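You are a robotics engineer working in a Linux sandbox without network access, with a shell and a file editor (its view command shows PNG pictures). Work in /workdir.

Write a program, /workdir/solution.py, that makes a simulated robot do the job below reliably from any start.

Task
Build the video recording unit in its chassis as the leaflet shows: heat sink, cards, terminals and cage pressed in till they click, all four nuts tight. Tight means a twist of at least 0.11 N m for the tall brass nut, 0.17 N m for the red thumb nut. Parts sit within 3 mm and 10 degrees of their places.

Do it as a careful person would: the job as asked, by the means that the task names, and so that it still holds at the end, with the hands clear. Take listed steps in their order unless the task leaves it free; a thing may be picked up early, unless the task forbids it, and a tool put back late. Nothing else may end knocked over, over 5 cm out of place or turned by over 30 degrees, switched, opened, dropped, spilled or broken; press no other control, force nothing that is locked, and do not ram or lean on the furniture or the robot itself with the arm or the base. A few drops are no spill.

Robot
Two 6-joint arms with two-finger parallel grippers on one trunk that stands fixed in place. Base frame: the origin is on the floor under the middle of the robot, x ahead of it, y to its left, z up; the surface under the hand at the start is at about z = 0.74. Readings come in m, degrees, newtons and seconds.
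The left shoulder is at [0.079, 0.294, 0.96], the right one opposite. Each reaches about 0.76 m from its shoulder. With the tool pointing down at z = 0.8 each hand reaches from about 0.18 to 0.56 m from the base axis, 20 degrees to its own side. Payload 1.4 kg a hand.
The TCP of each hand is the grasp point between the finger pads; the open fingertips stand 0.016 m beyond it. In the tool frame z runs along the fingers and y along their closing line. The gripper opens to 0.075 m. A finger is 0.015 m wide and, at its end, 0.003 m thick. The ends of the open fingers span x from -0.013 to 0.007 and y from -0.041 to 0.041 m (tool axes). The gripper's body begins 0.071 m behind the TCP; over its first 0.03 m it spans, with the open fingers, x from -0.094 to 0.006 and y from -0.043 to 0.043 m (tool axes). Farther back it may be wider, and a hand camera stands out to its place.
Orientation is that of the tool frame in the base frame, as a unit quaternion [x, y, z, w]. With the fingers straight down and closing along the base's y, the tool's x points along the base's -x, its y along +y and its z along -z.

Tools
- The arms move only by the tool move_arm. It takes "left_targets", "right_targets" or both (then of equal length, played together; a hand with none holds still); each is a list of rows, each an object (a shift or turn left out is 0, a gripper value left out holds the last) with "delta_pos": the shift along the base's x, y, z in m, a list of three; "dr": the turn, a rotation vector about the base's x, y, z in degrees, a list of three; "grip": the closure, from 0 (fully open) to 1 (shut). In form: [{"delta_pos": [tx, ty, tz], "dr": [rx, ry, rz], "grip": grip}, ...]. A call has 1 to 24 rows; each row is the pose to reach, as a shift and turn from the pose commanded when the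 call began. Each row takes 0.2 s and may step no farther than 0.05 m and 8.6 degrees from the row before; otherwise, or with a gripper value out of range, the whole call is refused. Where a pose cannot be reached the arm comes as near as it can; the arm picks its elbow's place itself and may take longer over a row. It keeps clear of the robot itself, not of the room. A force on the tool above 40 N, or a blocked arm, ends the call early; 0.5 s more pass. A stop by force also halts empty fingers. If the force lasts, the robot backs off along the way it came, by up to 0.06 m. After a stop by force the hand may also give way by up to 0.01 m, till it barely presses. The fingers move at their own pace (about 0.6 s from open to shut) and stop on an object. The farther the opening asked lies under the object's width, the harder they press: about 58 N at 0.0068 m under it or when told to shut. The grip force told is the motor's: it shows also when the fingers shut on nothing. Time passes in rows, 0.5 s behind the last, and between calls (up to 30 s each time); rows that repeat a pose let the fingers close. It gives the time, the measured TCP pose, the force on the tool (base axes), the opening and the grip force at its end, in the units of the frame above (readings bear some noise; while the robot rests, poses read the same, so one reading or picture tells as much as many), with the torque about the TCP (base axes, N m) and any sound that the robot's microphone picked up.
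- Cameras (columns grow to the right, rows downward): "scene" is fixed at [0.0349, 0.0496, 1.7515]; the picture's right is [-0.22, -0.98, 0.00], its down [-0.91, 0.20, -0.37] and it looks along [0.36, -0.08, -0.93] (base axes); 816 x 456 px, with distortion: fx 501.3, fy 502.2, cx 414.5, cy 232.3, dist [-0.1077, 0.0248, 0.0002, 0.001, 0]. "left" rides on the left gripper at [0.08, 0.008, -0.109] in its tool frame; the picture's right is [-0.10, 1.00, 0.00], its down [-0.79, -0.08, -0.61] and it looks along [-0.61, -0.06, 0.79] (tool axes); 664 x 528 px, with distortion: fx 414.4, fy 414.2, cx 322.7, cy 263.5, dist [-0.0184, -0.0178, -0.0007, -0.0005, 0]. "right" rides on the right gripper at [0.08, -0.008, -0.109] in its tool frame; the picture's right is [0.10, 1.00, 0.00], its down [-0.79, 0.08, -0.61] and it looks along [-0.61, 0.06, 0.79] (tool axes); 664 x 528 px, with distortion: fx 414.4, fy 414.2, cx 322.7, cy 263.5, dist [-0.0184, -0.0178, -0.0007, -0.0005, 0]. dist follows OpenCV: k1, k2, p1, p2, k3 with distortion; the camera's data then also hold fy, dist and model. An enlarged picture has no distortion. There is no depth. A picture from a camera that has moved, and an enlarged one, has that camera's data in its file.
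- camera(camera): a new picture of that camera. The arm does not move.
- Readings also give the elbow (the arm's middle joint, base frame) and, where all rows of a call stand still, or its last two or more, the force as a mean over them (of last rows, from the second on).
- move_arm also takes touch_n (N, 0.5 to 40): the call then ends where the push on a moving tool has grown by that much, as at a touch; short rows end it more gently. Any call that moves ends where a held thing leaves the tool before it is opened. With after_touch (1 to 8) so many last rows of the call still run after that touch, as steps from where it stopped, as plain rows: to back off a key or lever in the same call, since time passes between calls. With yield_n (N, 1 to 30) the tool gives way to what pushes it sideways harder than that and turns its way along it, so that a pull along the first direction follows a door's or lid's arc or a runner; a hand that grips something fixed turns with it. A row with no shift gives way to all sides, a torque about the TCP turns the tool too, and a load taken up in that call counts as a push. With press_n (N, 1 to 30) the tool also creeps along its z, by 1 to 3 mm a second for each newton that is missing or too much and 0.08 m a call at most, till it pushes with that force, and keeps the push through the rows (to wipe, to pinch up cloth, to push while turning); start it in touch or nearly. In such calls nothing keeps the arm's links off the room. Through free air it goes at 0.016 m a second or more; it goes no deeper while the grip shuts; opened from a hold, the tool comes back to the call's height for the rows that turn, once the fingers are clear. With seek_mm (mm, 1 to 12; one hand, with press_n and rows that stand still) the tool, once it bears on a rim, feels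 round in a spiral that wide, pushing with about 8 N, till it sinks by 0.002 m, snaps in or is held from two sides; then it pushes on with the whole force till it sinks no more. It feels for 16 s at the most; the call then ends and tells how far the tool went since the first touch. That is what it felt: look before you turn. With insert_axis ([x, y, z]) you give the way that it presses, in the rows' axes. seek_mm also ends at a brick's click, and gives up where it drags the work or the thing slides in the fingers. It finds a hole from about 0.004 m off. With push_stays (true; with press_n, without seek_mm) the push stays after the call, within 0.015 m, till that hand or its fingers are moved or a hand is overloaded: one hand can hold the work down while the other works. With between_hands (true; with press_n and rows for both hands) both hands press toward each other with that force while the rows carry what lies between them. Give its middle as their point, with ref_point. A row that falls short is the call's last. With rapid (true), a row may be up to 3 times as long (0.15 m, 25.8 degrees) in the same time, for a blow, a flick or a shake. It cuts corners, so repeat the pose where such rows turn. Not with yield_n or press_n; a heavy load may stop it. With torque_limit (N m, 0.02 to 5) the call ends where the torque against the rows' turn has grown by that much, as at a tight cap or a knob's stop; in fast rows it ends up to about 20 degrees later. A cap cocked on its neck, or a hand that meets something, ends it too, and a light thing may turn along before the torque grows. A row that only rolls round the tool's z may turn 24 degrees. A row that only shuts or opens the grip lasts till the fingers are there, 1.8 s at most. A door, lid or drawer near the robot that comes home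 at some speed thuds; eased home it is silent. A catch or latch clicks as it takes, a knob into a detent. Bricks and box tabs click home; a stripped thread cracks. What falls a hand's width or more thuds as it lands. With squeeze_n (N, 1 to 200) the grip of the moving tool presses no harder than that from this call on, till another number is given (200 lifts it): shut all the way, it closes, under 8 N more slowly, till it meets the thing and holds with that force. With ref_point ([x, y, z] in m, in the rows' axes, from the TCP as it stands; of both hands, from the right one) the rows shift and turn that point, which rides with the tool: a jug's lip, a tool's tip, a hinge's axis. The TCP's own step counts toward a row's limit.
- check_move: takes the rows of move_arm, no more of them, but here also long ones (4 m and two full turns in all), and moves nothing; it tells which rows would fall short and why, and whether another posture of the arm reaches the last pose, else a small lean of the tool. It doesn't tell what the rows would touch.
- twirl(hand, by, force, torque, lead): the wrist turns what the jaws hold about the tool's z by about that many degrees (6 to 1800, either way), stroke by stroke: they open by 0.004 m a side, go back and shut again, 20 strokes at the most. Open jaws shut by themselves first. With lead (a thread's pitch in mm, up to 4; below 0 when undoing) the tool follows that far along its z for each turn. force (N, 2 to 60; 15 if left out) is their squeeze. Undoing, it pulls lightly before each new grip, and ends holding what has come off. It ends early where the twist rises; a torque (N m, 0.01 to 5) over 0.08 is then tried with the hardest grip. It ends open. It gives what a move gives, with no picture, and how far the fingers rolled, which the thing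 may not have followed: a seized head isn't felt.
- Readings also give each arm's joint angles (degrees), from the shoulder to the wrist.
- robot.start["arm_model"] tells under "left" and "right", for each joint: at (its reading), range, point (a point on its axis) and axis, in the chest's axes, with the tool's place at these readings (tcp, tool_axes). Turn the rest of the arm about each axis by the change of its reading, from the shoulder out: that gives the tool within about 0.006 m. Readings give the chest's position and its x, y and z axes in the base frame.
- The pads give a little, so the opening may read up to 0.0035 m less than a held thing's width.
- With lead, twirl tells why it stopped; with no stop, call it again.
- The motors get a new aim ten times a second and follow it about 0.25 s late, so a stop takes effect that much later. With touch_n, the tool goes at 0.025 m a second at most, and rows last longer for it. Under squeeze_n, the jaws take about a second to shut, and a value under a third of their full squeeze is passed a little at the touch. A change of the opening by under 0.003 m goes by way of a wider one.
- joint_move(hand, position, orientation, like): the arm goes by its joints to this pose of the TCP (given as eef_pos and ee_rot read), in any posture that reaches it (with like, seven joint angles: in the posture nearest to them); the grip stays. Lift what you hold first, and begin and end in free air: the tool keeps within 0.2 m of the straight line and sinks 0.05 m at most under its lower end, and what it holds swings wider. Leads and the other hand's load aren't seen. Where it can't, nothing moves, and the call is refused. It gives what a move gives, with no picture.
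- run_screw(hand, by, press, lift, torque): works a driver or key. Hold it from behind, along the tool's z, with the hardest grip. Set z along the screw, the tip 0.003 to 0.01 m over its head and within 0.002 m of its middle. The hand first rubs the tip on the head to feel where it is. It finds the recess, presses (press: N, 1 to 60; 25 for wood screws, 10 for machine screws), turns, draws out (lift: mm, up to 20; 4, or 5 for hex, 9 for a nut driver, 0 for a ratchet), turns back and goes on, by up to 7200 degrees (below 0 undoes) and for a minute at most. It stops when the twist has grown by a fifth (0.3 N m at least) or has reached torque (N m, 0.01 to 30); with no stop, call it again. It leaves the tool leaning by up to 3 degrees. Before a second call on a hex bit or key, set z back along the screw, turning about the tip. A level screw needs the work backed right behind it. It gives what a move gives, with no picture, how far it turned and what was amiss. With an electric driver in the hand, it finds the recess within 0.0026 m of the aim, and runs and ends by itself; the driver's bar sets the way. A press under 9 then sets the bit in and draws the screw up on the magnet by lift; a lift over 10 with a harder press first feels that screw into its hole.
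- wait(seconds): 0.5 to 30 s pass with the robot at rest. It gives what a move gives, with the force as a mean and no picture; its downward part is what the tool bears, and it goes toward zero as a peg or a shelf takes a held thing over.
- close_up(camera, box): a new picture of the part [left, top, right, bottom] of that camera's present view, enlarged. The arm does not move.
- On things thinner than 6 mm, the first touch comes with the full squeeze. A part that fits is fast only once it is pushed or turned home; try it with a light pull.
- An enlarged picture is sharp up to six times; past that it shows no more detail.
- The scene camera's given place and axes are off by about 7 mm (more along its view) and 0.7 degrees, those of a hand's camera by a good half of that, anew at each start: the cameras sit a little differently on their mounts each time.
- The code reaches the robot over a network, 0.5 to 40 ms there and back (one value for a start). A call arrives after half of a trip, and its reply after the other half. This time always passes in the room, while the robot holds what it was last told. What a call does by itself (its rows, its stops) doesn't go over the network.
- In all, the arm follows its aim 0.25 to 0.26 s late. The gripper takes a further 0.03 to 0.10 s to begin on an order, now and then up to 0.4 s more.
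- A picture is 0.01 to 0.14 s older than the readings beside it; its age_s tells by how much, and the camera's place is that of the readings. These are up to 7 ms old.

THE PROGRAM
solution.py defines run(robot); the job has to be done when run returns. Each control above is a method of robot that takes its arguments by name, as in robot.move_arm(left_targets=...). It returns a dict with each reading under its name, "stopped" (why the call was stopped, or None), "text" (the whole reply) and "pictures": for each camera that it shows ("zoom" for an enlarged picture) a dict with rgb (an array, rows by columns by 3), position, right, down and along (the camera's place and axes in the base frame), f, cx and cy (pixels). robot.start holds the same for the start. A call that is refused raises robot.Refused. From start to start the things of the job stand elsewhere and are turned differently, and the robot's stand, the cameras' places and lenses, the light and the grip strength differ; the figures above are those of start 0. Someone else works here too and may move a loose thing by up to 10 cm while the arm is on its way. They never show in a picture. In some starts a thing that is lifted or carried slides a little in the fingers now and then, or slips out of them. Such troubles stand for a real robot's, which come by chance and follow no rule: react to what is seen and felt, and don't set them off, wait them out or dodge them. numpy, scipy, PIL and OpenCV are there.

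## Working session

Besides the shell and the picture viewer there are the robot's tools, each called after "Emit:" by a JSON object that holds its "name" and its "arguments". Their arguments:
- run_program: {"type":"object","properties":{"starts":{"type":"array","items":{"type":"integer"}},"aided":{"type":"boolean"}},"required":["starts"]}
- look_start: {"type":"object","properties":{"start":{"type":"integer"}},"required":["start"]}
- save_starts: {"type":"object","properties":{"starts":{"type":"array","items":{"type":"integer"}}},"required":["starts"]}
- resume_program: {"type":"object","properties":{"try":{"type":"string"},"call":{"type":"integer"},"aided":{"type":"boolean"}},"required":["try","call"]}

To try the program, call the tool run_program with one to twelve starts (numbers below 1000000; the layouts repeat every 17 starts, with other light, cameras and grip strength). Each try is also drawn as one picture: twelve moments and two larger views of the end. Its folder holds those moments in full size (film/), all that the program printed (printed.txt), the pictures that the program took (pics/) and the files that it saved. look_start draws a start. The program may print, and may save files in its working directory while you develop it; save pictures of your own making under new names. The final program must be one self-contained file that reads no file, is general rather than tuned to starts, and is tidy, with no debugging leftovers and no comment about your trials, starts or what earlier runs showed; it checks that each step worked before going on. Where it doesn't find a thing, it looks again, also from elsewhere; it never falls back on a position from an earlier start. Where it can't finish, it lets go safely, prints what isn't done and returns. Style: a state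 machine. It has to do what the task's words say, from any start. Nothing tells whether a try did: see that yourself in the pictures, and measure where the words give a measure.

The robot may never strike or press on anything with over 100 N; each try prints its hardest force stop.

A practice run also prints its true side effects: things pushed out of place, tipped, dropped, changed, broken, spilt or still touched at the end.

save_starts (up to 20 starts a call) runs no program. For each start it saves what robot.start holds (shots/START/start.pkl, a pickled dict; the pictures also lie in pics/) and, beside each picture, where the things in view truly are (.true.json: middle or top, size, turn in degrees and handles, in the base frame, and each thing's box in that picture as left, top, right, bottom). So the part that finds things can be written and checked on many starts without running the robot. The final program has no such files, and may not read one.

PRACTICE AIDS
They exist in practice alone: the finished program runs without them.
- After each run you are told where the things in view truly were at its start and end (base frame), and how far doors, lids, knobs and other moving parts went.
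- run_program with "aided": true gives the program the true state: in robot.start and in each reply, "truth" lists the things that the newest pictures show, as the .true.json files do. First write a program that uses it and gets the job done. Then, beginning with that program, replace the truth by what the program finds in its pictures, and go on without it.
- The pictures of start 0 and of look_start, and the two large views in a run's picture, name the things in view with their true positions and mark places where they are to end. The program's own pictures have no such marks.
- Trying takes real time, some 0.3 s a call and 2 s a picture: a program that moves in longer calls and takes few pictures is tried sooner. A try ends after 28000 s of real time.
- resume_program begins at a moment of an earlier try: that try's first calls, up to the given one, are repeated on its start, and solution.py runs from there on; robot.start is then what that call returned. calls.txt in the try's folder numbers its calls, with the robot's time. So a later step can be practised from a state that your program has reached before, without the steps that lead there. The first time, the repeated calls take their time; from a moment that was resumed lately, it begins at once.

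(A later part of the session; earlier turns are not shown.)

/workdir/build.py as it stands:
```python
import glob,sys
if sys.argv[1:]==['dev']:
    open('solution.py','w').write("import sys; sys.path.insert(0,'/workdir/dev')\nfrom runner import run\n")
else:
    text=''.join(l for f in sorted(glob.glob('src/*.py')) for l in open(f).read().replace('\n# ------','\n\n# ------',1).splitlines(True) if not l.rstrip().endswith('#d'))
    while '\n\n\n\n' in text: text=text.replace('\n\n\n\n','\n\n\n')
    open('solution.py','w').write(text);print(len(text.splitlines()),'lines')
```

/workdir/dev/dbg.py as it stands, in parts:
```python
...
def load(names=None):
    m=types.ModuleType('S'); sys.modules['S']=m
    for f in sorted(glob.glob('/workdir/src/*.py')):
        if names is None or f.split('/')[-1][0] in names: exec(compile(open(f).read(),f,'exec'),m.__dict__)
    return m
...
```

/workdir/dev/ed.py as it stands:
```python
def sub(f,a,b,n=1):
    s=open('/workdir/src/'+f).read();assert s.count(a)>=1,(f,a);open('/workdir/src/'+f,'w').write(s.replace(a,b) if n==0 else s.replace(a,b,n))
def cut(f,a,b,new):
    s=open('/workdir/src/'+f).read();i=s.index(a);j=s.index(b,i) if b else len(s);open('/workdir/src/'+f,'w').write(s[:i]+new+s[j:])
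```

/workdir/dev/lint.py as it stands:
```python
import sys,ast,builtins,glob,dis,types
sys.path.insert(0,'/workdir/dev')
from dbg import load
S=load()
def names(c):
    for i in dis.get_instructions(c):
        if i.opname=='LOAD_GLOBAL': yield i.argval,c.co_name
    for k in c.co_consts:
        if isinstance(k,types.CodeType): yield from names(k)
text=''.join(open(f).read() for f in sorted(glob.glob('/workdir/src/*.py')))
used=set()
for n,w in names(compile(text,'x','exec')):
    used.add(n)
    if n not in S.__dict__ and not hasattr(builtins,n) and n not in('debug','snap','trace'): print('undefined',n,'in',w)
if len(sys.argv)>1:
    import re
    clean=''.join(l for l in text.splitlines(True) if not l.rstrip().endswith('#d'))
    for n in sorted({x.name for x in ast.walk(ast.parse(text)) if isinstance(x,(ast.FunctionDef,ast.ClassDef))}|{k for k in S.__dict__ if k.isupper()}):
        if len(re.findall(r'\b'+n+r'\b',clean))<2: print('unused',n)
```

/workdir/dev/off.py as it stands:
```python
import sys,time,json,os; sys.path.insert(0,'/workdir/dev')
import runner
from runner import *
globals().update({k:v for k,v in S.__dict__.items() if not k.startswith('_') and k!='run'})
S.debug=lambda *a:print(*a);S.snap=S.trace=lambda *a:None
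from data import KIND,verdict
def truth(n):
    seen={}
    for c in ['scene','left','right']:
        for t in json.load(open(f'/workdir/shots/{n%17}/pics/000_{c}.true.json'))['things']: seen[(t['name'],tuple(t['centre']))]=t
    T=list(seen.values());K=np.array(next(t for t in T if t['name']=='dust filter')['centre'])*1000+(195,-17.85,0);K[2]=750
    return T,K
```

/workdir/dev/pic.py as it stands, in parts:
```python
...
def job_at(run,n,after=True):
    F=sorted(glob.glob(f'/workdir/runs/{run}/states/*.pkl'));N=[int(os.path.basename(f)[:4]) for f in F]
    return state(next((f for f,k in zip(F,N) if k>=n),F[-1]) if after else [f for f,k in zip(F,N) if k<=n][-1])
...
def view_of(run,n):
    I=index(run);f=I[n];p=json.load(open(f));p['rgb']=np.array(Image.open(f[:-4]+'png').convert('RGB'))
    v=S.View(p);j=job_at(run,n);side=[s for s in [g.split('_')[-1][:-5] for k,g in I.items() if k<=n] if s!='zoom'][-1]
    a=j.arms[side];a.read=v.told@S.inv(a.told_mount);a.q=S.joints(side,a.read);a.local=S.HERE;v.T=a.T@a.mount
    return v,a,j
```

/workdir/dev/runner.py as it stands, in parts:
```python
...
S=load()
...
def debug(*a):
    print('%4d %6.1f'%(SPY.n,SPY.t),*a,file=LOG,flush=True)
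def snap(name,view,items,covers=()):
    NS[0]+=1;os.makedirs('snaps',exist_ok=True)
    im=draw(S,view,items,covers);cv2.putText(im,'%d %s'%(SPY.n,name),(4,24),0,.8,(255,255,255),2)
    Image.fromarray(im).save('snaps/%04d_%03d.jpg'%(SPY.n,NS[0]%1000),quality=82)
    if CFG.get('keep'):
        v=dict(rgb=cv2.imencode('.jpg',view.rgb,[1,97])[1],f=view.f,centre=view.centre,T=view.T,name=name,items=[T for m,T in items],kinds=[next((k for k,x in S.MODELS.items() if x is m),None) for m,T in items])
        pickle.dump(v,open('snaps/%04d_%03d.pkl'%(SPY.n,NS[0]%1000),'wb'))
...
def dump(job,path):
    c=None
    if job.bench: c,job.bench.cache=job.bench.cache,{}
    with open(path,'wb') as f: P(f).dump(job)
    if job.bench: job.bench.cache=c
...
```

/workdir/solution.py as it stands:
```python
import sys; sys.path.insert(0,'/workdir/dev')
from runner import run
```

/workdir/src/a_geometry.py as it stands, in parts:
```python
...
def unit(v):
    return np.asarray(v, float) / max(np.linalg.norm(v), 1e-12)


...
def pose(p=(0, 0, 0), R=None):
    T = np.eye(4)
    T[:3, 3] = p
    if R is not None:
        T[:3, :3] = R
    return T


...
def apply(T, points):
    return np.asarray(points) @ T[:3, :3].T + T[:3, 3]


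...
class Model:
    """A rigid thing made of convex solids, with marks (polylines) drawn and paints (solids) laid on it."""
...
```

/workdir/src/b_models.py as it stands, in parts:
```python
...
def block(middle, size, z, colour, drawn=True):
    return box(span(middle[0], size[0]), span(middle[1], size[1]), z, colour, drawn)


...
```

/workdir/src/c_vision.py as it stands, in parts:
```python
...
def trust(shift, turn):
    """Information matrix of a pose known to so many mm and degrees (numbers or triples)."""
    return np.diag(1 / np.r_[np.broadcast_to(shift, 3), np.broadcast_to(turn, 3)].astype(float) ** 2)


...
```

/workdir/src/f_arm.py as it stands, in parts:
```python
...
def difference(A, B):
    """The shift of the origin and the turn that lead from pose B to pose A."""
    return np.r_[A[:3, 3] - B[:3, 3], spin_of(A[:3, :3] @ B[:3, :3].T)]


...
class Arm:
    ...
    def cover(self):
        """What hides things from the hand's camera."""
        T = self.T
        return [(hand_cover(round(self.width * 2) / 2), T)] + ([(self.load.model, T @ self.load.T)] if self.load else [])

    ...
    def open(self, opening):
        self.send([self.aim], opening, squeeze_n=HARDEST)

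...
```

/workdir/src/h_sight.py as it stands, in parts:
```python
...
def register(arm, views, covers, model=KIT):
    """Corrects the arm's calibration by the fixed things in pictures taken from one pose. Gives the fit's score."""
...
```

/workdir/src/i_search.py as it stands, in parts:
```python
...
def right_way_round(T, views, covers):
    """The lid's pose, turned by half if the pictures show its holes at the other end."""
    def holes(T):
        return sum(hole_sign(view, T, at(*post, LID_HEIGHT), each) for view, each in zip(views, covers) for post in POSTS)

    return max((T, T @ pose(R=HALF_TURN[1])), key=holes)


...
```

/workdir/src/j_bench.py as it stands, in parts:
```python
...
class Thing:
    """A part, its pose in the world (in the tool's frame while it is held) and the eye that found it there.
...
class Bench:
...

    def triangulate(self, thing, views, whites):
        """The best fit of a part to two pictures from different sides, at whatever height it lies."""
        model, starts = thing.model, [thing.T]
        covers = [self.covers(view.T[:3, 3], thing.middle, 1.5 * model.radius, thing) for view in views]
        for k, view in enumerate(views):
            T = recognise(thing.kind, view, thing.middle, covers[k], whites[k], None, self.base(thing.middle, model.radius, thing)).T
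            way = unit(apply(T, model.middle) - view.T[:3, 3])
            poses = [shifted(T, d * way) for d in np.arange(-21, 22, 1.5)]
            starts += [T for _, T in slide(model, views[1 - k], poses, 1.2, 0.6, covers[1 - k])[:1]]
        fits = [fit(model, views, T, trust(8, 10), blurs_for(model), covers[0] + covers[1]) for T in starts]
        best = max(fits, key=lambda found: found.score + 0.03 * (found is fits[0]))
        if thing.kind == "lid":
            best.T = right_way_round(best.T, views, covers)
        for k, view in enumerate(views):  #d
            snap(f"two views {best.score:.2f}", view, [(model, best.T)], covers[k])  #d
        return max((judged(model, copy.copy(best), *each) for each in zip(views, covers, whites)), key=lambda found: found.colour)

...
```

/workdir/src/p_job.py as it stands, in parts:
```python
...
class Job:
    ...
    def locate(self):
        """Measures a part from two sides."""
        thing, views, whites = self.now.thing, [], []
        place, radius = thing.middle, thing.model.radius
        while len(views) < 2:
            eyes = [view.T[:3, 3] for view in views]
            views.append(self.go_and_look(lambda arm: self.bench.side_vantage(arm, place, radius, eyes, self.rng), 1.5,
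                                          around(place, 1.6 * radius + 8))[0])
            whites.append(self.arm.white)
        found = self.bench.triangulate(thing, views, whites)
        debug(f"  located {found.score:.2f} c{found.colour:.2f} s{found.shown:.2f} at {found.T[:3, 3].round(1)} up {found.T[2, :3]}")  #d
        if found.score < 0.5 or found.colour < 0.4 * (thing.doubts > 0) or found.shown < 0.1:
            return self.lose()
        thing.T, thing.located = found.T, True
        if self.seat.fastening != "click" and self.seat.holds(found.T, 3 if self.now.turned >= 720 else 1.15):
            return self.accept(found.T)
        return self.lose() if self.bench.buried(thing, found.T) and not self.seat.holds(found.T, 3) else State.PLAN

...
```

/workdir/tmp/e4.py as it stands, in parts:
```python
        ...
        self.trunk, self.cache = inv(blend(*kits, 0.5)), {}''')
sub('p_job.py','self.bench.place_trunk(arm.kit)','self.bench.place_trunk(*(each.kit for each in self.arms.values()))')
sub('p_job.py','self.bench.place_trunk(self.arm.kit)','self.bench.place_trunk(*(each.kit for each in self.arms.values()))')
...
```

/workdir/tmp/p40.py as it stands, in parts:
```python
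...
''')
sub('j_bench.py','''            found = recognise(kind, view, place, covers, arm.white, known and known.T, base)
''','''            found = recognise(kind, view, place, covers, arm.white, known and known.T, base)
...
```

View /workdir/tmp/a.png

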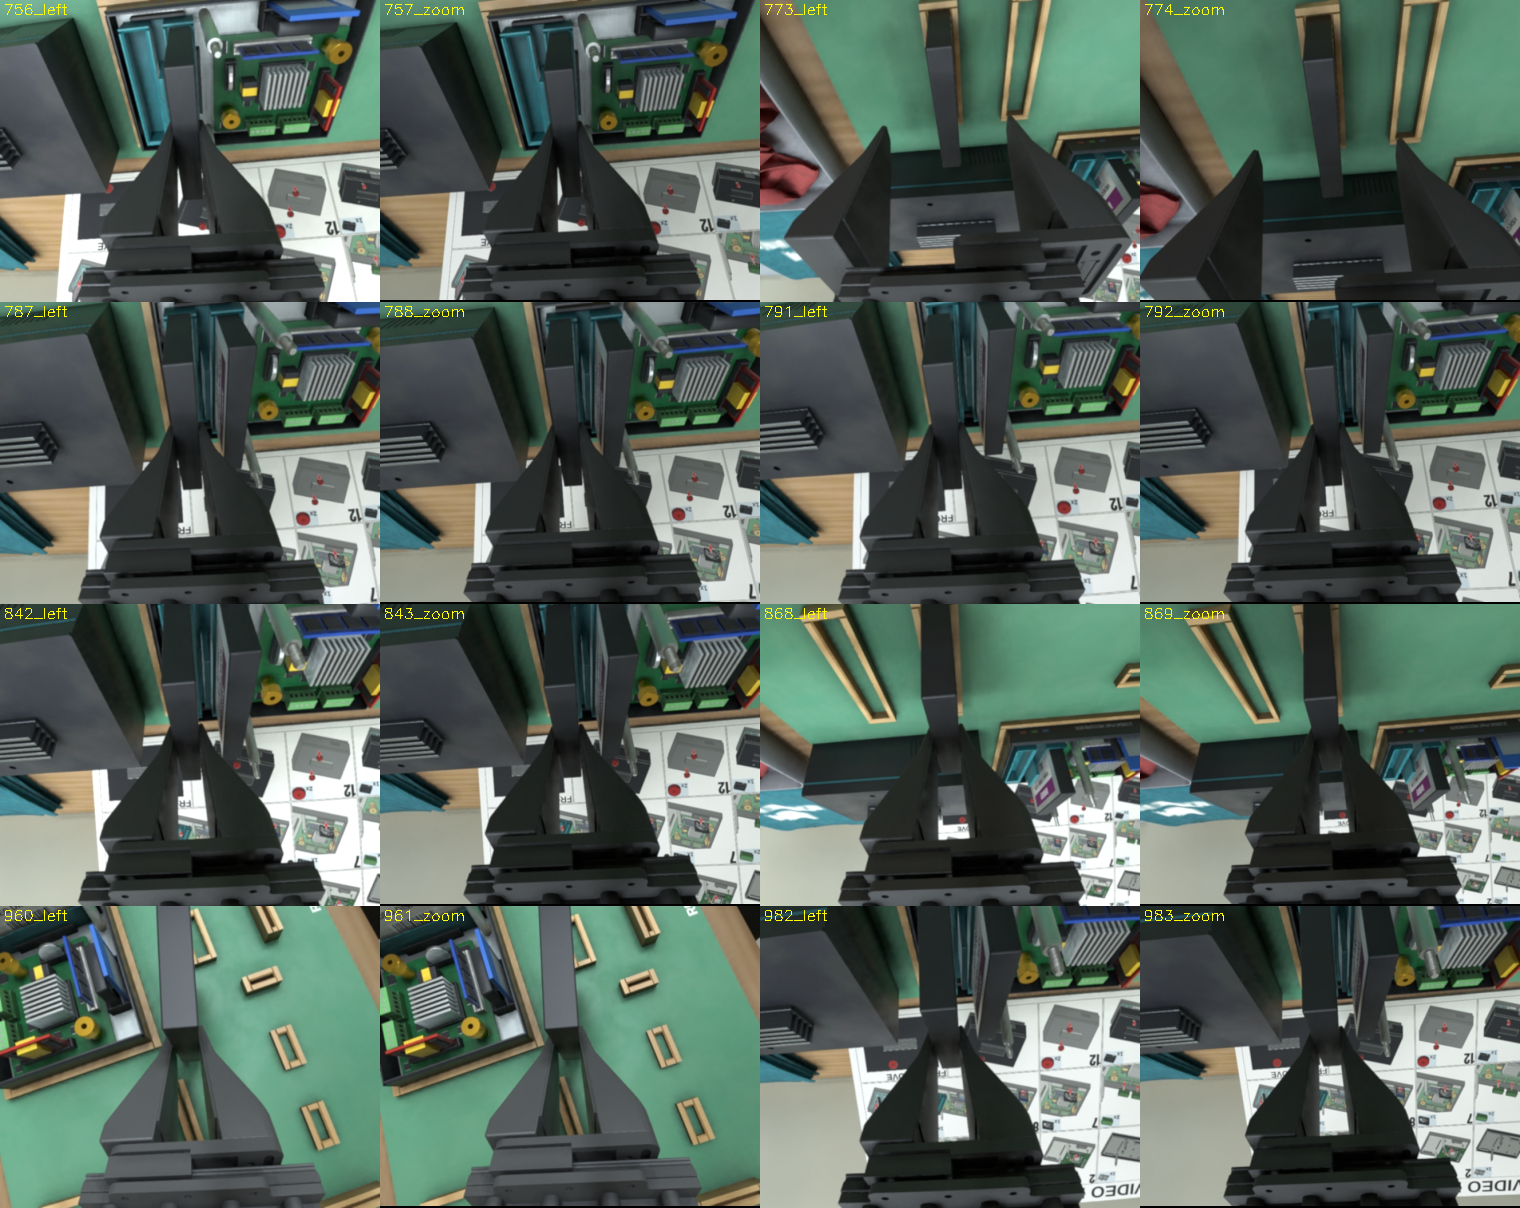

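```bash
cd /workdir; cat > tmp/dk2.py <<'E'
import sys;sys.path.insert(0,'/workdir/dev')
from off import *
from pic import *
from builtins import print
import re
S.debug=lambda *a:None
num=lambda s:np.array(list(map(float,re.findall(r'-?\d+\.?\d*',s))))
out=[]
for f in sorted(glob.glob('runs/030_start*/debug.txt')+glob.glob('runs/029_start*/debug.txt')):
    run=f.split('/')[1];step=None
    for l in open(f):
        w=l.split()
        if len(w)<3: continue
        if w[2]=='==': step=w[3];place=num(l.split('[')[1]) if '[' in l else None
        if step!='disk': continue
        if w[2]=='true':
            p=num(l.split('[')[1].split(']')[0])
            if abs(p[1]-place[1])<9 and abs(p[0]-place[0])<20: tr=p-place-(0,0,35);tilt=int(l.split('tilt')[1].split()[0])
        if w[2]=='seen' and w[3]=='at' and tr[2]<1 and tilt==0:
            n=int(w[0]);v0,a,j=view_of(run,n-1);v,a,j=view_of(run,n)
            jb=job_at(run,n,False);T=S.pose(place);a.width=14.7;a.load=S.Thing('disk',S.inv(a.T)@T)
            things=[(t.model,t.T) for t in jb.bench.things if not t.seated and t.kind!='disk']
            s=S.register(a,[v0,v],things,jb.bench.unit())
            covers=a.cover()[:1]+jb.bench.covers(v.T[:3,3],S.apply(T,S.MODELS['disk'].middle),70,jb.now.thing)
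            v._tensors={};v._planes={};a.load=None
            out.append(dict(run=run,n=n,view=v,T=T,tool=a.T,covers=covers,true=tr,est=num(l.split('[')[1])))
pickle.dump(out,open('tmp/dk.pkl','wb'));print(len(out))
E
python tmp/dk2.py; cat > tmp/dk3.py <<'E'
import sys;sys.path.insert(0,'/workdir/dev')
from off import *
from builtins import print
D=pickle.load(open('tmp/dk.pkl','rb'))
print('true',np.mean([d['true'] for d in D],0),np.std([d['true'] for d in D],0),'est',np.mean([d['est'] for d in D],0).round(2),np.std([d['est'] for d in D],0).round(2))
for L,W,H in[(100,15,70),(100,14.8,70),(100,14.6,70),(100,14.4,70),(99,15,70),(100,15,69.5)]:
    m=S.Model([S.block((0,0),(L,W),(0,H),'black')]);R=[];sc=[]
    for d in D:
        v=copy.copy(d['view']);it=S.inv(d['tool']);v.T=it@v.T;A=it@d['T']
        f=S.fit(m,[v],A,S.trust((5,.25,5),(.35,12,.35)),(1.2,.8,.5,.3,.22),[(o,it@w) for o,w in d['covers']],np.zeros(3))
        R.append(S.difference(d['tool']@f.T,d['T']));sc.append(f.score)
    print((L,W,H),'%.3f'%np.mean(sc),np.median(R,0).round(2),np.std(R,0).round(2))
E
python tmp/dk3.py
```

```text
27
true [-1.78  0.1   0.3 ] [0.42 0.71 0.  ] est [ 1.05 -0.03 -0.77  0.01 -0.28 -0.04] [0.59 0.37 0.51 0.3  0.33 0.17]
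(100, 15, 70) 0.771 [ 1.4  -0.03 -1.36  0.04 -0.3  -0.11] [0.83 0.33 0.72 0.23 0.58 0.18]
(100, 14.8, 70) 0.765 [ 0.32 -0.05 -0.76  0.02  0.03 -0.08] [0.8  0.31 0.68 0.2  0.58 0.17]
(100, 14.6, 70) 0.761 [-0.88 -0.2  -0.16 -0.07  0.33 -0.03] [0.77 0.28 0.74 0.16 0.5  0.2 ]
(100, 14.4, 70) 0.756 [-1.97 -0.18  0.39 -0.07  0.51 -0.03] [0.87 0.34 0.73 0.16 0.53 0.23]
(99, 15, 70) 0.772 [ 1.16  0.05 -1.22  0.06 -0.52 -0.12] [1.01 0.32 0.72 0.24 0.75 0.2 ]
(100, 15, 69.5) 0.771 [ 1.5  -0.05 -0.87  0.04 -0.29 -0.11] [0.85 0.32 0.76 0.23 0.6  0.18]
```

```bash
cd /workdir; cat > tmp/tr.py <<'E'
import re,glob,sys,numpy as np,collections
num=lambda s:np.array(list(map(float,re.findall(r'-?\d+\.?\d*',s))))
R=collections.defaultdict(list);E=collections.defaultdict(list)
for f in sorted(glob.glob('runs/030_start*/debug.txt')+glob.glob('runs/029_start*/debug.txt')):
    step=None;last=None;est=None
    for l in open(f):
        w=l.split()
        if len(w)<3: continue
        if w[2]=='==':
            if last is not None: R[step].append(last)
            if est is not None: E[step].append(est)
            step=w[3]+str(num(l.split('[')[1])[:2]) if '[' in l else None;place=num(l.split('[')[1]) if '[' in l else None;last=est=None
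        if w[2]=='true' and place is not None:
            p=num(l.split('[')[1].split(']')[0])
            if np.abs(p[:2]-place[:2]).max()<6: last=p-place
        if w[2]=='seen' and w[3]=='at' and step:
            e=num(l.split('[')[1])[:3]
            if np.abs(e[:2]).max()<6 and e[2]<5 and last is not None: est=np.r_[e,e[:2]-last[:2]]
for k in R: print('%-20s'%k,len(R[k]),'true',np.mean(R[k],0).round(1),np.std(R[k],0).round(1),'| est',len(E[k]),*([np.mean(E[k],0).round(1),np.std(E[k],0).round(1)] if E[k] else []))
E
python tmp/tr.py
```

```text
board[10. 35.]       24 true [-0.4 -0.1  7. ] [0.5 0.6 0. ] | est 24 [-0.5 -0.   0.3  0.1 -0. ] [0.3 0.4 0.7 0.5 0.4]
brass[30. -5.]       24 true [-0.8  0.3 11.4] [0.4 0.7 0. ] | est 24 [ 0.5 -0.1  3.5  0.7 -0.1] [0.7 0.5 0.4 0.8 0.7]
brass[-24.  75.]     23 true [-0.7  0.4 12. ] [0.9 0.6 2.9] | est 21 [-0.1  0.   4.   0.8 -0.3] [0.7 0.5 0.5 0.7 0.8]
coin[-6. -5.]        24 true [-1.3 -0.2  9.6] [0.8 0.8 0.4] | est 24 [-0.8  0.  -0.6  1.2 -0.2] [0.6 0.4 1.  0.9 0.7]
heat[ 6. 39.]        24 true [-1.5  0.5 15.6] [1.5 1.7 5.3] | est 12 [ 0.3 -0.2  1.7  1.2 -0.1] [1.  0.7 1.1 0.9 0.7]
power[20. 77.]       24 true [-1.   0.2 21.4] [0.5 0.8 0. ] | est 9 [ 0.6 -0.   4.7  1.5  0.3] [0.4 0.1 0.3 0.6 0.6]
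memory[-28.  27.]    24 true [-1.1  0.2 19.4] [0.6 0.6 0.2] | est 1 [-0.4  0.   4.4  1.6 -0.8] [0. 0. 0. 0. 0.]
terminal[46. 57.]    23 true [-1.6 -0.4 18.1] [1.2 1.7 7.1] | est 11 [-0.  -0.4  1.1  1.2 -1. ] [0.6 0.5 1.2 0.9 1.3]
terminal[46. 25.]    24 true [-0.8  0.1 14.8] [1.4 0.8 7. ] | est 19 [ 0.3 -0.1  1.2  1.6 -0.3] [0.7 0.4 1.  1.1 0.7]
fan[-48.  40.]       24 true [-0.2  0.3 20. ] [0.6 0.6 0. ] | est 24 [ 0.   0.1 -0.3  0.8 -0.2] [0.7 0.4 0.7 0.7 0.5]
filter[-58.  40.]    24 true [-1.   0.4 28. ] [1.  0.6 0. ] | est 24 [-0.8  0.6 -0.5  0.5  0.2] [1.3 1.5 0.6 1.1 1.3]
cage[  0. -60.]      24 true [-1.4 -0.2 24.8] [0.8 0.9 6.6] | est 18 [ 0.2 -0.1  0.9  1.5 -0.3] [0.3 0.2 0.3 0.5 0.5]
disk[  0. -44.]      24 true [-1.5  0.2 35.3] [0.7 0.6 0. ] | est 24 [ 1.4 -0.  -0.3  3.  -0.3] [0.7 0.3 1.  0.7 0.6]
disk[  0. -76.]      24 true [-1.6  0.3 35.3] [0.5 0.6 0. ] | est 24 [ 1.3  0.1 -0.8  2.9 -0. ] [0.9 0.5 0.6 1.1 0.5]
lid[0. 0.]           24 true [-1.3  0.2 41. ] [0.6 0.6 0.2] | est 23 [-0.7 -0.1  0.2  0.8 -0.3] [1.8 1.2 2.  1.6 1.4]
red[ 53.  -24.5]     18 true [-0.7 -0.4  6.3] [0.5 0.5 1.1] | est 16 [ 0.3 -0.1  3.8  1.2 -0.4] [0.8 0.7 0.8 0.8 0.7]
red[-53.  -24.5]     15 true [-0.9  0.2  6. ] [0.6 0.6 0. ] | est 14 [ 0.3 -0.2  3.9  1.  -0.3] [0.5 0.5 0.8 0.5 0.6]
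```

```bash
cd /workdir; cat > tmp/p44.py <<'E'
from ed import *
sub('j_bench.py','def triangulate(self, thing, views, whites):','def triangulate(self, thing, views, whites, hands):')
sub('j_bench.py','best.T = right_way_round(best.T, views, covers)','best.T = right_way_round(best.T, views, [hand + others for hand, others in zip(hands, covers)])')
sub('p_job.py','thing, views, whites = self.now.thing, [], []','thing, views, whites, hands = self.now.thing, [], [], []')
sub('p_job.py','''            whites.append(self.arm.white)
        found = self.bench.triangulate(thing, views, whites)''','''            whites.append(self.arm.white)
            hands.append(self.arm.cover())
        found = self.bench.triangulate(thing, views, whites, hands)''')
E
PYTHONPATH=dev python tmp/p44.py; python build.py dev; sed -i 's/\[a.white\]\*2)/[a.white]*2,[a.cover()]*2)/' tmp/lid4.py; python tmp/lid4.py | head -4;  python build.py; python dev/lint.py; grep -c "#d\|debug\|snap(" solution.py; cp solution.py tmp/final_032.py; rm -rf tmp/src_bak8; cp -r src tmp/src_bak8; tail -2 tmp/mon.txt
```

```text
030_start101 0 0 [6. 0.] [4. 2.]
030_start101 0 1 [2. 1.] [4. 2.]
030_start101 1 0 [5. 0.] [4. 2.]
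030_start101 1 1 [2. 1.] [4. 2.]
3006 lines
0
nohup: failed to run command 'setsid': No such file or directory
```

```bash
cd /workdir; nohup dev/mon.sh > tmp/mon.txt 2>&1 & 
sleep 12; cat /workdir/tmp/mon.txt
```

```text
06:53:52 430 3560 24 15 4  oom_kill 1
06:54:03 414 3577 24 15 4  oom_kill 1
```

Emit:
{"name": "run_program", "arguments": {"starts": [114,115,116,117,118,119,120,121,122,123,124,125]}}

```text
start 114: the program ran to its end; ended at 1831 s after 1089 calls; force stops 0; side effects: none; picture: runs/032_start114/film.png
truly, at the start (base frame, m): main board middle [0.534, 0.183, 0.765], turned -76.0 degrees; coin cell middle [0.339, 0.065, 0.76], turned -90.0 degrees; cooling fan middle [0.325, 0.309, 0.745], turned 31.0 degrees; dust filter middle [0.315, 0.005, 0.778], turned -90.0 degrees; video disk middle [0.35, -0.17, 0.785], turned -90.0 degrees; video disk middle [0.35, -0.235, 0.785], turned -90.0 degrees; recorder lid middle [0.518, -0.238, 0.791], turned -90.0 degrees; tall brass nut middle [0.258, 0.043, 0.761], turned 94.0 degrees; tall brass nut middle [0.391, 0.178, 0.761], turned -155.0 degrees; heat sink middle [0.414, 0.245, 0.759], turned -113.0 degrees; memory card middle [0.435, 0.155, 0.764], turned -90.0 degrees; power card middle [0.359, -0.014, 0.766], turned -23.0 degrees; alarm terminal middle [0.291, 0.321, 0.749], turned -90.0 degrees; alarm terminal middle [0.269, -0.094, 0.759], turned -160.0 degrees; disk cage middle [0.35, -0.085, 0.77], turned -90.0 degrees; red thumb nut middle [0.247, -0.176, 0.749], turned 45.0 degrees
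truly, at the end (base frame, m): main board middle [0.52, 0.022, 0.767], turned -91.0 degrees; coin cell middle [0.504, -0.018, 0.771], turned -91.0 degrees; cooling fan middle [0.463, 0.028, 0.776], turned -91.0 degrees; dust filter middle [0.453, 0.028, 0.784], turned -91.0 degrees; video disk middle [0.509, -0.057, 0.794], turned -90.0 degrees; video disk middle [0.508, -0.089, 0.794], turned -90.0 degrees; recorder lid middle [0.51, -0.012, 0.811], turned -90.0 degrees; tall brass nut middle [0.486, 0.062, 0.773], turned 144.0 degrees; tall brass nut middle [0.54, -0.018, 0.773], turned 92.0 degrees; heat sink middle [0.516, 0.026, 0.772], turned 89.0 degrees; memory card middle [0.482, 0.014, 0.776], turned -90.0 degrees; power card middle [0.53, 0.064, 0.778], turned -90.0 degrees; alarm terminal middle [0.556, 0.012, 0.771], turned -90.0 degrees; alarm terminal middle [0.556, 0.044, 0.771], turned -91.0 degrees; disk cage middle [0.509, -0.073, 0.776], turned -90.0 degrees; red thumb nut middle [0.563, -0.038, 0.842], turned -149.0 degrees
The unit is built.

start 115: the program ran to its end; ended at 1897 s after 1047 calls; force stops 0; side effects: none; picture: runs/032_start115/film.png
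truly, at the start (base frame, m): main board middle [0.238, 0.235, 0.76], turned 57.0 degrees; coin cell middle [0.289, 0.115, 0.76], turned -90.0 degrees; cooling fan middle [0.18, -0.072, 0.76], turned 109.0 degrees; dust filter middle [0.265, 0.055, 0.778], turned -90.0 degrees; video disk middle [0.3, -0.12, 0.785], turned -90.0 degrees; video disk middle [0.3, -0.185, 0.785], turned -90.0 degrees; recorder lid middle [0.468, -0.188, 0.791], turned -90.0 degrees; tall brass nut middle [0.401, 0.253, 0.761], turned 90.0 degrees; tall brass nut middle [0.367, 0.385, 0.751], turned -138.0 degrees; heat sink middle [0.218, 0.365, 0.749], turned -48.0 degrees; memory card middle [0.385, 0.205, 0.764], turned -90.0 degrees; power card middle [0.19, 0.056, 0.748], turned 0.0 degrees; alarm terminal middle [0.324, 0.351, 0.745], turned -12.0 degrees; alarm terminal middle [0.297, 0.034, 0.759], turned 117.0 degrees; disk cage middle [0.3, -0.035, 0.77], turned -90.0 degrees; red thumb nut middle [0.187, -0.164, 0.747], turned -80.0 degrees
truly, at the end (base frame, m): recorder lid middle [0.459, 0.038, 0.811], turned -90.0 degrees; red thumb nut middle [0.513, 0.012, 0.842], turned 113.0 degrees; red thumb nut middle [0.407, 0.013, 0.842], turned -61.0 degrees; red t-shirt middle [0.32, -0.47, 0.773]; grey washing basket middle [0.33, -0.476, 0.76], turned -90.0 degrees; teal t-shirt middle [0.574, 0.501, 0.772]; cream washing basket middle [0.585, 0.51, 0.76], turned -90.0 degrees
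The unit is built.

start 116: the program ran to its end; ended at 1536 s after 803 calls; force stops 0; side effects: none; picture: runs/032_start116/film.png
truly, at the start (base frame, m): main board middle [0.592, 0.167, 0.765], turned -90.0 degrees; coin cell middle [0.389, 0.015, 0.76], turned -90.0 degrees; cooling fan middle [0.325, 0.145, 0.77], turned -97.0 degrees; dust filter middle [0.365, -0.045, 0.778], turned -90.0 degrees; video disk middle [0.4, -0.22, 0.785], turned -90.0 degrees; video disk middle [0.4, -0.285, 0.785], turned -90.0 degrees; recorder lid middle [0.568, -0.288, 0.791], turned -90.0 degrees; tall brass nut middle [0.495, 0.21, 0.761], turned 141.0 degrees; tall brass nut middle [0.319, -0.041, 0.761], turned -10.0 degrees; heat sink middle [0.43, 0.286, 0.749], turned 171.0 degrees; memory card middle [0.485, 0.105, 0.764], turned -90.0 degrees; power card middle [0.434, 0.121, 0.755], turned -85.0 degrees; alarm terminal middle [0.344, 0.225, 0.759], turned -149.0 degrees; alarm terminal middle [0.434, 0.08, 0.759], turned -176.0 degrees; disk cage middle [0.361, -0.141, 0.77], turned 67.0 degrees; red thumb nut middle [0.292, -0.387, 0.749], turned -16.0 degrees
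truly, at the end (base frame, m): main board middle [0.569, -0.027, 0.767], turned -90.0 degrees; coin cell middle [0.553, -0.068, 0.771], turned -90.0 degrees; cooling fan middle [0.511, -0.022, 0.776], turned -90.0 degrees; dust filter middle [0.501, -0.021, 0.784], turned -90.0 degrees; video disk middle [0.4, -0.22, 0.785], turned -90.0 degrees; video disk middle [0.4, -0.285, 0.785], turned -90.0 degrees; recorder lid middle [0.568, -0.288, 0.791], turned -90.0 degrees; tall brass nut middle [0.535, 0.013, 0.773], turned 30.0 degrees; tall brass nut middle [0.589, -0.067, 0.773], turned -42.0 degrees; heat sink middle [0.565, -0.023, 0.772], turned 90.0 degrees; memory card middle [0.531, -0.035, 0.776], turned -90.0 degrees; power card middle [0.579, 0.017, 0.777], turned -90.0 degrees; alarm terminal middle [0.605, -0.037, 0.771], turned -91.0 degrees; alarm terminal middle [0.605, -0.005, 0.771], turned 90.0 degrees; disk cage middle [0.361, -0.141, 0.77], turned 67.0 degrees; red thumb nut middle [0.292, -0.387, 0.749], turned -16.0 degrees
Not done: cage, disk, disk, lid, red nut, red nut

start 117: the program ran to its end; ended at 2040 s after 1243 calls; force stops 0; side effects: none; picture: runs/032_start117/film.png
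truly, at the start (base frame, m): main board middle [0.579, 0.114, 0.765], turned 167.0 degrees; coin cell middle [0.389, -0.035, 0.76], turned -90.0 degrees; cooling fan middle [0.465, -0.059, 0.77], turned -128.0 degrees; dust filter middle [0.365, -0.095, 0.778], turned -90.0 degrees; video disk middle [0.4, -0.27, 0.785], turned -90.0 degrees; video disk middle [0.4, -0.335, 0.785], turned -90.0 degrees; recorder lid middle [0.568, -0.338, 0.791], turned -90.0 degrees; tall brass nut middle [0.493, 0.004, 0.761], turned -84.0 degrees; tall brass nut middle [0.441, 0.09, 0.761], turned 30.0 degrees; heat sink middle [0.348, 0.053, 0.759], turned 107.0 degrees; memory card middle [0.485, 0.055, 0.764], turned -90.0 degrees; power card middle [0.423, 0.172, 0.755], turned -95.0 degrees; alarm terminal middle [0.292, 0.014, 0.749], turned 52.0 degrees; alarm terminal middle [0.288, 0.084, 0.749], turned -21.0 degrees; disk cage middle [0.4, -0.185, 0.77], turned -90.0 degrees; red thumb nut middle [0.348, -0.426, 0.757], turned 128.0 degrees
truly, at the end (base frame, m): cooling fan middle [0.512, -0.074, 0.776], turned -91.0 degrees; dust filter middle [0.502, -0.074, 0.784], turned -91.0 degrees; video disk middle [0.56, -0.157, 0.794], turned 90.0 degrees; video disk middle [0.559, -0.19, 0.794], turned -90.0 degrees; recorder lid middle [0.559, -0.113, 0.811], turned -90.0 degrees; tall brass nut middle [0.536, -0.038, 0.773], turned -143.0 degrees; heat sink middle [0.565, -0.075, 0.772], turned 90.0 degrees; power card middle [0.58, -0.037, 0.778], turned -89.0 degrees; disk cage middle [0.559, -0.174, 0.776], turned -90.0 degrees; red thumb nut middle [0.612, -0.139, 0.842], turned 75.0 degrees; red thumb nut middle [0.506, -0.138, 0.842], turned -56.0 degrees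; red t-shirt middle [0.42, -0.62, 0.773]; grey washing basket middle [0.43, -0.626, 0.76], turned -90.0 degrees
Trouble in carry: the arm was stopped on its way
Trouble in grip: something is in the hand's way
Trouble in carry: the arm was stopped on its way
Trouble in carry: the arm was stopped on its way
Trouble in release: the arm was stopped
Trouble in align: the arm was stopped
The unit is built.

start 118: the program ran to its end; ended at 1946 s after 1155 calls; force stops 0; side effects: none; picture: runs/032_start118/film.png
truly, at the start (base frame, m): main board middle [0.592, 0.167, 0.765], turned -90.0 degrees; coin cell middle [0.39, 0.015, 0.76], turned -90.0 degrees; cooling fan middle [0.427, -0.339, 0.77], turned 96.0 degrees; dust filter middle [0.365, -0.045, 0.778], turned -90.0 degrees; video disk middle [0.4, -0.22, 0.785], turned -90.0 degrees; video disk middle [0.4, -0.285, 0.785], turned -90.0 degrees; recorder lid middle [0.568, -0.288, 0.791], turned -90.0 degrees; tall brass nut middle [0.426, 0.112, 0.761], turned -86.0 degrees; tall brass nut middle [0.345, 0.004, 0.761], turned 69.0 degrees; heat sink middle [0.434, 0.261, 0.749], turned 140.0 degrees; memory card middle [0.485, 0.105, 0.764], turned -90.0 degrees; power card middle [0.316, -0.062, 0.755], turned 30.0 degrees; alarm terminal middle [0.37, 0.077, 0.759], turned 40.0 degrees; alarm terminal middle [0.289, -0.133, 0.745], turned 61.0 degrees; disk cage middle [0.401, -0.114, 0.77], turned -86.0 degrees; red thumb nut middle [0.293, -0.307, 0.752], turned -87.0 degrees
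truly, at the end (base frame, m): main board middle [0.57, -0.028, 0.767], turned -90.0 degrees; coin cell middle [0.554, -0.069, 0.771], turned -91.0 degrees; video disk middle [0.558, -0.107, 0.794], turned -90.0 degrees; video disk middle [0.558, -0.139, 0.794], turned -90.0 degrees; recorder lid middle [0.559, -0.062, 0.811], turned -90.0 degrees; tall brass nut middle [0.536, 0.012, 0.773], turned -101.0 degrees; tall brass nut middle [0.589, -0.068, 0.773], turned 1.0 degrees; heat sink middle [0.566, -0.024, 0.772], turned 90.0 degrees; memory card middle [0.532, -0.036, 0.776], turned -90.0 degrees; power card middle [0.58, 0.015, 0.778], turned -91.0 degrees; disk cage middle [0.559, -0.123, 0.776], turned -91.0 degrees; red thumb nut middle [0.506, -0.087, 0.842], turned -100.0 degrees; red thumb nut middle [0.612, -0.088, 0.842], turned -148.0 degrees; red t-shirt middle [0.42, -0.57, 0.773]; grey washing basket middle [0.43, -0.576, 0.76], turned -90.0 degrees
Trouble in grip: the fingers did not close on the memory card
The unit is built.

start 119: the program ran to its end; ended at 1982 s after 1196 calls; force stops 0; side effects: none; picture: runs/032_start119/film.png
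truly, at the start (base frame, m): main board middle [0.379, 0.344, 0.747], turned -87.0 degrees; coin cell middle [0.389, 0.065, 0.76], turned -90.0 degrees; cooling fan middle [0.278, -0.129, 0.745], turned 84.0 degrees; dust filter middle [0.365, 0.005, 0.778], turned -90.0 degrees; video disk middle [0.4, -0.17, 0.785], turned -90.0 degrees; video disk middle [0.4, -0.235, 0.785], turned -90.0 degrees; recorder lid middle [0.548, -0.239, 0.791], turned 81.0 degrees; tall brass nut middle [0.654, 0.196, 0.761], turned 33.0 degrees; tall brass nut middle [0.369, -0.037, 0.761], turned -177.0 degrees; heat sink middle [0.606, 0.131, 0.759], turned -176.0 degrees; memory card middle [0.485, 0.155, 0.764], turned -90.0 degrees; power card middle [0.284, 0.157, 0.756], turned 30.0 degrees; alarm terminal middle [0.355, 0.181, 0.759], turned 29.0 degrees; alarm terminal middle [0.272, -0.076, 0.749], turned -96.0 degrees; disk cage middle [0.4, -0.085, 0.77], turned -90.0 degrees; red thumb nut middle [0.314, -0.327, 0.757], turned 113.0 degrees
truly, at the end (base frame, m): recorder lid middle [0.559, -0.012, 0.811], turned -90.0 degrees; red thumb nut middle [0.612, -0.038, 0.842], turned 127.0 degrees; red thumb nut middle [0.506, -0.037, 0.842], turned 54.0 degrees; red t-shirt middle [0.42, -0.52, 0.773]; grey washing basket middle [0.43, -0.526, 0.76], turned -90.0 degrees
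Trouble in lower: the brass nut does not go in
Trouble in lower: the brass nut does not go in
Trouble in lower: the brass nut does not go in
The unit is built.

start 120: the program ran to its end; ended at 2105 s after 1261 calls; force stops 0; side effects: none; picture: runs/032_start120/film.png
truly, at the start (base frame, m): main board middle [0.642, 0.267, 0.765], turned -90.0 degrees; coin cell middle [0.439, 0.115, 0.76], turned -90.0 degrees; cooling fan middle [0.377, 0.276, 0.77], turned 167.0 degrees; dust filter middle [0.415, 0.055, 0.778], turned -90.0 degrees; video disk middle [0.45, -0.12, 0.785], turned -90.0 degrees; video disk middle [0.45, -0.185, 0.785], turned -90.0 degrees; recorder lid middle [0.61, -0.181, 0.791], turned 89.0 degrees; tall brass nut middle [0.518, 0.045, 0.761], turned 176.0 degrees; tall brass nut middle [0.669, 0.182, 0.761], turned -133.0 degrees; heat sink middle [0.604, 0.168, 0.759], turned -80.0 degrees; memory card middle [0.535, 0.205, 0.764], turned -90.0 degrees; power card middle [0.361, 0.189, 0.755], turned -23.0 degrees; alarm terminal middle [0.486, 0.325, 0.759], turned 62.0 degrees; alarm terminal middle [0.338, 0.331, 0.752], turned -158.0 degrees; disk cage middle [0.357, -0.001, 0.77], turned -177.0 degrees; red thumb nut middle [0.328, -0.108, 0.747], turned 143.0 degrees
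truly, at the end (base frame, m): recorder lid middle [0.609, 0.039, 0.811], turned -90.0 degrees; red thumb nut middle [0.662, 0.013, 0.842], turned 62.0 degrees; red thumb nut middle [0.556, 0.014, 0.842], turned 159.0 degrees; red t-shirt middle [0.47, -0.47, 0.773]; grey washing basket middle [0.48, -0.476, 0.76], turned -90.0 degrees
Trouble in carry: the arm was stopped on its way
The unit is built.

start 121: the program ran to its end; ended at 840 s after 479 calls; force stops 0; side effects: none; picture: runs/032_start121/film.png
truly, at the start (base frame, m): main board middle [0.636, 0.11, 0.765], turned -22.0 degrees; coin cell middle [0.44, -0.035, 0.76], turned -90.0 degrees; cooling fan middle [0.334, -0.329, 0.765], turned 158.0 degrees; dust filter middle [0.415, -0.095, 0.778], turned -90.0 degrees; video disk middle [0.45, -0.27, 0.785], turned -90.0 degrees; video disk middle [0.45, -0.335, 0.785], turned -90.0 degrees; recorder lid middle [0.618, -0.338, 0.791], turned -90.0 degrees; tall brass nut middle [0.74, 0.107, 0.751], turned -59.0 degrees; tall brass nut middle [0.478, -0.086, 0.761], turned 90.0 degrees; heat sink middle [0.51, 0.19, 0.757], turned -45.0 degrees; memory card middle [0.535, 0.055, 0.764], turned -90.0 degrees; power card middle [0.413, 0.198, 0.747], turned -108.0 degrees; alarm terminal middle [0.337, 0.017, 0.749], turned 120.0 degrees; alarm terminal middle [0.442, -0.078, 0.759], turned 163.0 degrees; disk cage middle [0.346, -0.12, 0.768], turned 11.0 degrees; red thumb nut middle [0.408, -0.222, 0.757], turned -37.0 degrees
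truly, at the end (base frame, m): main board middle [0.62, -0.079, 0.767], turned -90.0 degrees; cooling fan middle [0.333, -0.329, 0.764], turned 157.0 degrees; video disk middle [0.45, -0.27, 0.785], turned -90.0 degrees; video disk middle [0.45, -0.335, 0.785], turned -90.0 degrees; recorder lid middle [0.618, -0.338, 0.791], turned -90.0 degrees; tall brass nut middle [0.785, 0.132, 0.748], turned 11.0 degrees; tall brass nut middle [0.639, -0.119, 0.773], turned -89.0 degrees; memory card middle [0.535, 0.055, 0.764], turned -90.0 degrees; alarm terminal middle [0.337, 0.017, 0.749], turned 120.0 degrees; disk cage middle [0.343, -0.12, 0.768], turned 9.0 degrees; red thumb nut middle [0.408, -0.222, 0.757], turned -37.0 degrees; red thumb nut middle [0.383, -0.411, 0.757], turned 144.0 degrees; red t-shirt middle [0.47, -0.62, 0.773]; grey washing basket middle [0.48, -0.626, 0.76], turned -90.0 degrees
Trouble in grip: the fingers did not close on the brass nut
Not done: brass nut, coin cell, heat sink, power card, memory card, terminal, terminal, fan, filter, cage, disk, disk, lid, red nut, red nut

start 122: the program ran to its end; ended at 1903 s after 1062 calls; force stops 0; side effects: none; picture: runs/032_start122/film.png
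truly, at the start (base frame, m): main board middle [0.492, 0.317, 0.765], turned -90.0 degrees; coin cell middle [0.289, 0.165, 0.76], turned -90.0 degrees; cooling fan middle [0.246, 0.309, 0.77], turned -88.0 degrees; dust filter middle [0.265, 0.105, 0.778], turned -90.0 degrees; video disk middle [0.3, -0.07, 0.785], turned -90.0 degrees; video disk middle [0.3, -0.135, 0.785], turned -90.0 degrees; recorder lid middle [0.468, -0.138, 0.791], turned -90.0 degrees; tall brass nut middle [0.24, 0.199, 0.761], turned -166.0 degrees; tall brass nut middle [0.244, 0.419, 0.751], turned -77.0 degrees; heat sink middle [0.238, 0.253, 0.759], turned 35.0 degrees; memory card middle [0.385, 0.255, 0.764], turned -90.0 degrees; power card middle [0.31, 0.394, 0.75], turned -112.0 degrees; alarm terminal middle [0.321, 0.331, 0.759], turned 95.0 degrees; alarm terminal middle [0.329, 0.195, 0.759], turned 149.0 degrees; disk cage middle [0.3, 0.015, 0.77], turned -90.0 degrees; red thumb nut middle [0.206, -0.008, 0.757], turned -171.0 degrees
truly, at the end (base frame, m): recorder lid middle [0.458, 0.088, 0.811], turned -90.0 degrees; red thumb nut middle [0.512, 0.063, 0.842], turned 163.0 degrees; red thumb nut middle [0.406, 0.063, 0.842], turned 164.0 degrees; red t-shirt middle [0.32, -0.42, 0.773]; grey washing basket middle [0.33, -0.426, 0.76], turned -90.0 degrees; teal t-shirt middle [0.574, 0.551, 0.772]; cream washing basket middle [0.585, 0.56, 0.76], turned -90.0 degrees
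The unit is built.

start 123: the program ran to its end; ended at 1884 s after 1123 calls; force stops 0; side effects: none; picture: runs/032_start123/film.png
truly, at the start (base frame, m): main board middle [0.563, 0.079, 0.765], turned -180.0 degrees; coin cell middle [0.389, -0.035, 0.76], turned -90.0 degrees; cooling fan middle [0.455, 0.144, 0.77], turned -2.0 degrees; dust filter middle [0.365, -0.095, 0.778], turned -90.0 degrees; video disk middle [0.4, -0.27, 0.785], turned -90.0 degrees; video disk middle [0.4, -0.335, 0.785], turned -90.0 degrees; recorder lid middle [0.568, -0.338, 0.791], turned -90.0 degrees; tall brass nut middle [0.309, -0.111, 0.761], turned 106.0 degrees; tall brass nut middle [0.366, -0.234, 0.761], turned 95.0 degrees; heat sink middle [0.443, 0.247, 0.749], turned 45.0 degrees; memory card middle [0.485, 0.055, 0.764], turned -90.0 degrees; power card middle [0.291, -0.065, 0.756], turned -18.0 degrees; alarm terminal middle [0.345, 0.199, 0.749], turned -7.0 degrees; alarm terminal middle [0.324, 0.021, 0.759], turned 45.0 degrees; disk cage middle [0.4, -0.185, 0.77], turned -90.0 degrees; red thumb nut middle [0.325, -0.394, 0.757], turned 66.0 degrees
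truly, at the end (base frame, m): main board middle [0.57, -0.079, 0.767], turned -91.0 degrees; coin cell middle [0.553, -0.12, 0.771], turned -91.0 degrees; cooling fan middle [0.513, -0.073, 0.776], turned 90.0 degrees; recorder lid middle [0.559, -0.113, 0.811], turned -90.0 degrees; tall brass nut middle [0.59, -0.119, 0.773], turned 103.0 degrees; tall brass nut middle [0.536, -0.038, 0.773], turned 91.0 degrees; heat sink middle [0.566, -0.075, 0.772], turned 89.0 degrees; memory card middle [0.531, -0.087, 0.776], turned -91.0 degrees; power card middle [0.58, -0.036, 0.778], turned -90.0 degrees; alarm terminal middle [0.606, -0.058, 0.771], turned -90.0 degrees; alarm terminal middle [0.605, -0.09, 0.771], turned -91.0 degrees; red thumb nut middle [0.612, -0.139, 0.842], turned 54.0 degrees; red thumb nut middle [0.506, -0.138, 0.842], turned 111.0 degrees; red t-shirt middle [0.42, -0.62, 0.773]; grey washing basket middle [0.43, -0.626, 0.76], turned -90.0 degrees
Trouble in lower: the filter does not go in
The unit is built.

start 124: the program ran to its end; ended at 1925 s after 1121 calls; force stops 0; side effects: none; picture: runs/032_start124/film.png
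truly, at the start (base frame, m): main board middle [0.566, 0.188, 0.765], turned -13.0 degrees; coin cell middle [0.389, 0.015, 0.76], turned -90.0 degrees; cooling fan middle [0.354, 0.247, 0.76], turned 24.0 degrees; dust filter middle [0.365, -0.045, 0.778], turned -90.0 degrees; video disk middle [0.4, -0.22, 0.785], turned -90.0 degrees; video disk middle [0.4, -0.285, 0.785], turned -90.0 degrees; recorder lid middle [0.568, -0.288, 0.791], turned -90.0 degrees; tall brass nut middle [0.479, 0.241, 0.751], turned 0.0 degrees; tall brass nut middle [0.312, 0.082, 0.761], turned -37.0 degrees; heat sink middle [0.298, 0.036, 0.757], turned 128.0 degrees; memory card middle [0.485, 0.105, 0.764], turned -90.0 degrees; power card middle [0.441, 0.223, 0.755], turned 76.0 degrees; alarm terminal middle [0.434, 0.295, 0.749], turned -174.0 degrees; alarm terminal middle [0.41, -0.055, 0.76], turned -75.0 degrees; disk cage middle [0.4, -0.135, 0.77], turned -90.0 degrees; red thumb nut middle [0.42, -0.323, 0.757], turned -15.0 degrees
truly, at the end (base frame, m): main board middle [0.569, -0.028, 0.767], turned -91.0 degrees; coin cell middle [0.554, -0.069, 0.771], turned -91.0 degrees; cooling fan middle [0.512, -0.022, 0.776], turned 90.0 degrees; recorder lid middle [0.559, -0.063, 0.811], turned -90.0 degrees; tall brass nut middle [0.536, 0.012, 0.773], turned 2.0 degrees; tall brass nut middle [0.589, -0.068, 0.773], turned -92.0 degrees; heat sink middle [0.565, -0.024, 0.772], turned -90.0 degrees; memory card middle [0.531, -0.036, 0.776], turned -91.0 degrees; power card middle [0.579, 0.014, 0.778], turned 89.0 degrees; alarm terminal middle [0.605, -0.038, 0.772], turned -91.0 degrees; alarm terminal middle [0.605, -0.007, 0.771], turned -90.0 degrees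; disk cage middle [0.559, -0.123, 0.776], turned -90.0 degrees; red thumb nut middle [0.506, -0.087, 0.842], turned 81.0 degrees; red t-shirt middle [0.42, -0.57, 0.773]; grey washing basket middle [0.43, -0.576, 0.76], turned -90.0 degrees
The unit is built.

start 125: the program ran to its end; ended at 1939 s after 1143 calls; force stops 0; side effects: none; picture: runs/032_start125/film.png
truly, at the start (base frame, m): main board middle [0.542, 0.217, 0.765], turned -90.0 degrees; coin cell middle [0.339, 0.065, 0.76], turned -90.0 degrees; cooling fan middle [0.268, 0.188, 0.77], turned -16.0 degrees; dust filter middle [0.315, 0.005, 0.778], turned -90.0 degrees; video disk middle [0.35, -0.17, 0.785], turned -90.0 degrees; video disk middle [0.35, -0.235, 0.785], turned -90.0 degrees; recorder lid middle [0.518, -0.238, 0.791], turned -90.0 degrees; tall brass nut middle [0.299, 0.073, 0.761], turned -145.0 degrees; tall brass nut middle [0.376, 0.042, 0.761], turned -106.0 degrees; heat sink middle [0.352, 0.289, 0.756], turned 83.0 degrees; memory card middle [0.435, 0.155, 0.764], turned -90.0 degrees; power card middle [0.245, -0.049, 0.748], turned 5.0 degrees; alarm terminal middle [0.463, 0.214, 0.759], turned 105.0 degrees; alarm terminal middle [0.235, 0.165, 0.745], turned -95.0 degrees; disk cage middle [0.35, -0.085, 0.77], turned -90.0 degrees; red thumb nut middle [0.321, -0.363, 0.754], turned 146.0 degrees
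truly, at the end (base frame, m): main board middle [0.519, 0.021, 0.767], turned -91.0 degrees; coin cell middle [0.504, -0.019, 0.771], turned -91.0 degrees; cooling fan middle [0.463, 0.026, 0.776], turned -91.0 degrees; dust filter middle [0.452, 0.027, 0.784], turned -90.0 degrees; video disk middle [0.509, -0.057, 0.794], turned -90.0 degrees; video disk middle [0.509, -0.09, 0.794], turned -90.0 degrees; recorder lid middle [0.509, -0.013, 0.811], turned -90.0 degrees; tall brass nut middle [0.54, -0.019, 0.773], turned -156.0 degrees; tall brass nut middle [0.486, 0.062, 0.773], turned -49.0 degrees; heat sink middle [0.515, 0.025, 0.772], turned -90.0 degrees; memory card middle [0.481, 0.014, 0.776], turned -90.0 degrees; alarm terminal middle [0.555, 0.011, 0.771], turned 89.0 degrees; disk cage middle [0.509, -0.073, 0.776], turned -90.0 degrees; red thumb nut middle [0.456, -0.038, 0.842], turned -173.0 degrees; red thumb nut middle [0.562, -0.038, 0.842], turned 5.0 degrees; red t-shirt middle [0.37, -0.52, 0.773]
Trouble in lower: the disk does not go in
Trouble in lower: the disk does not go in
The unit is built.
```

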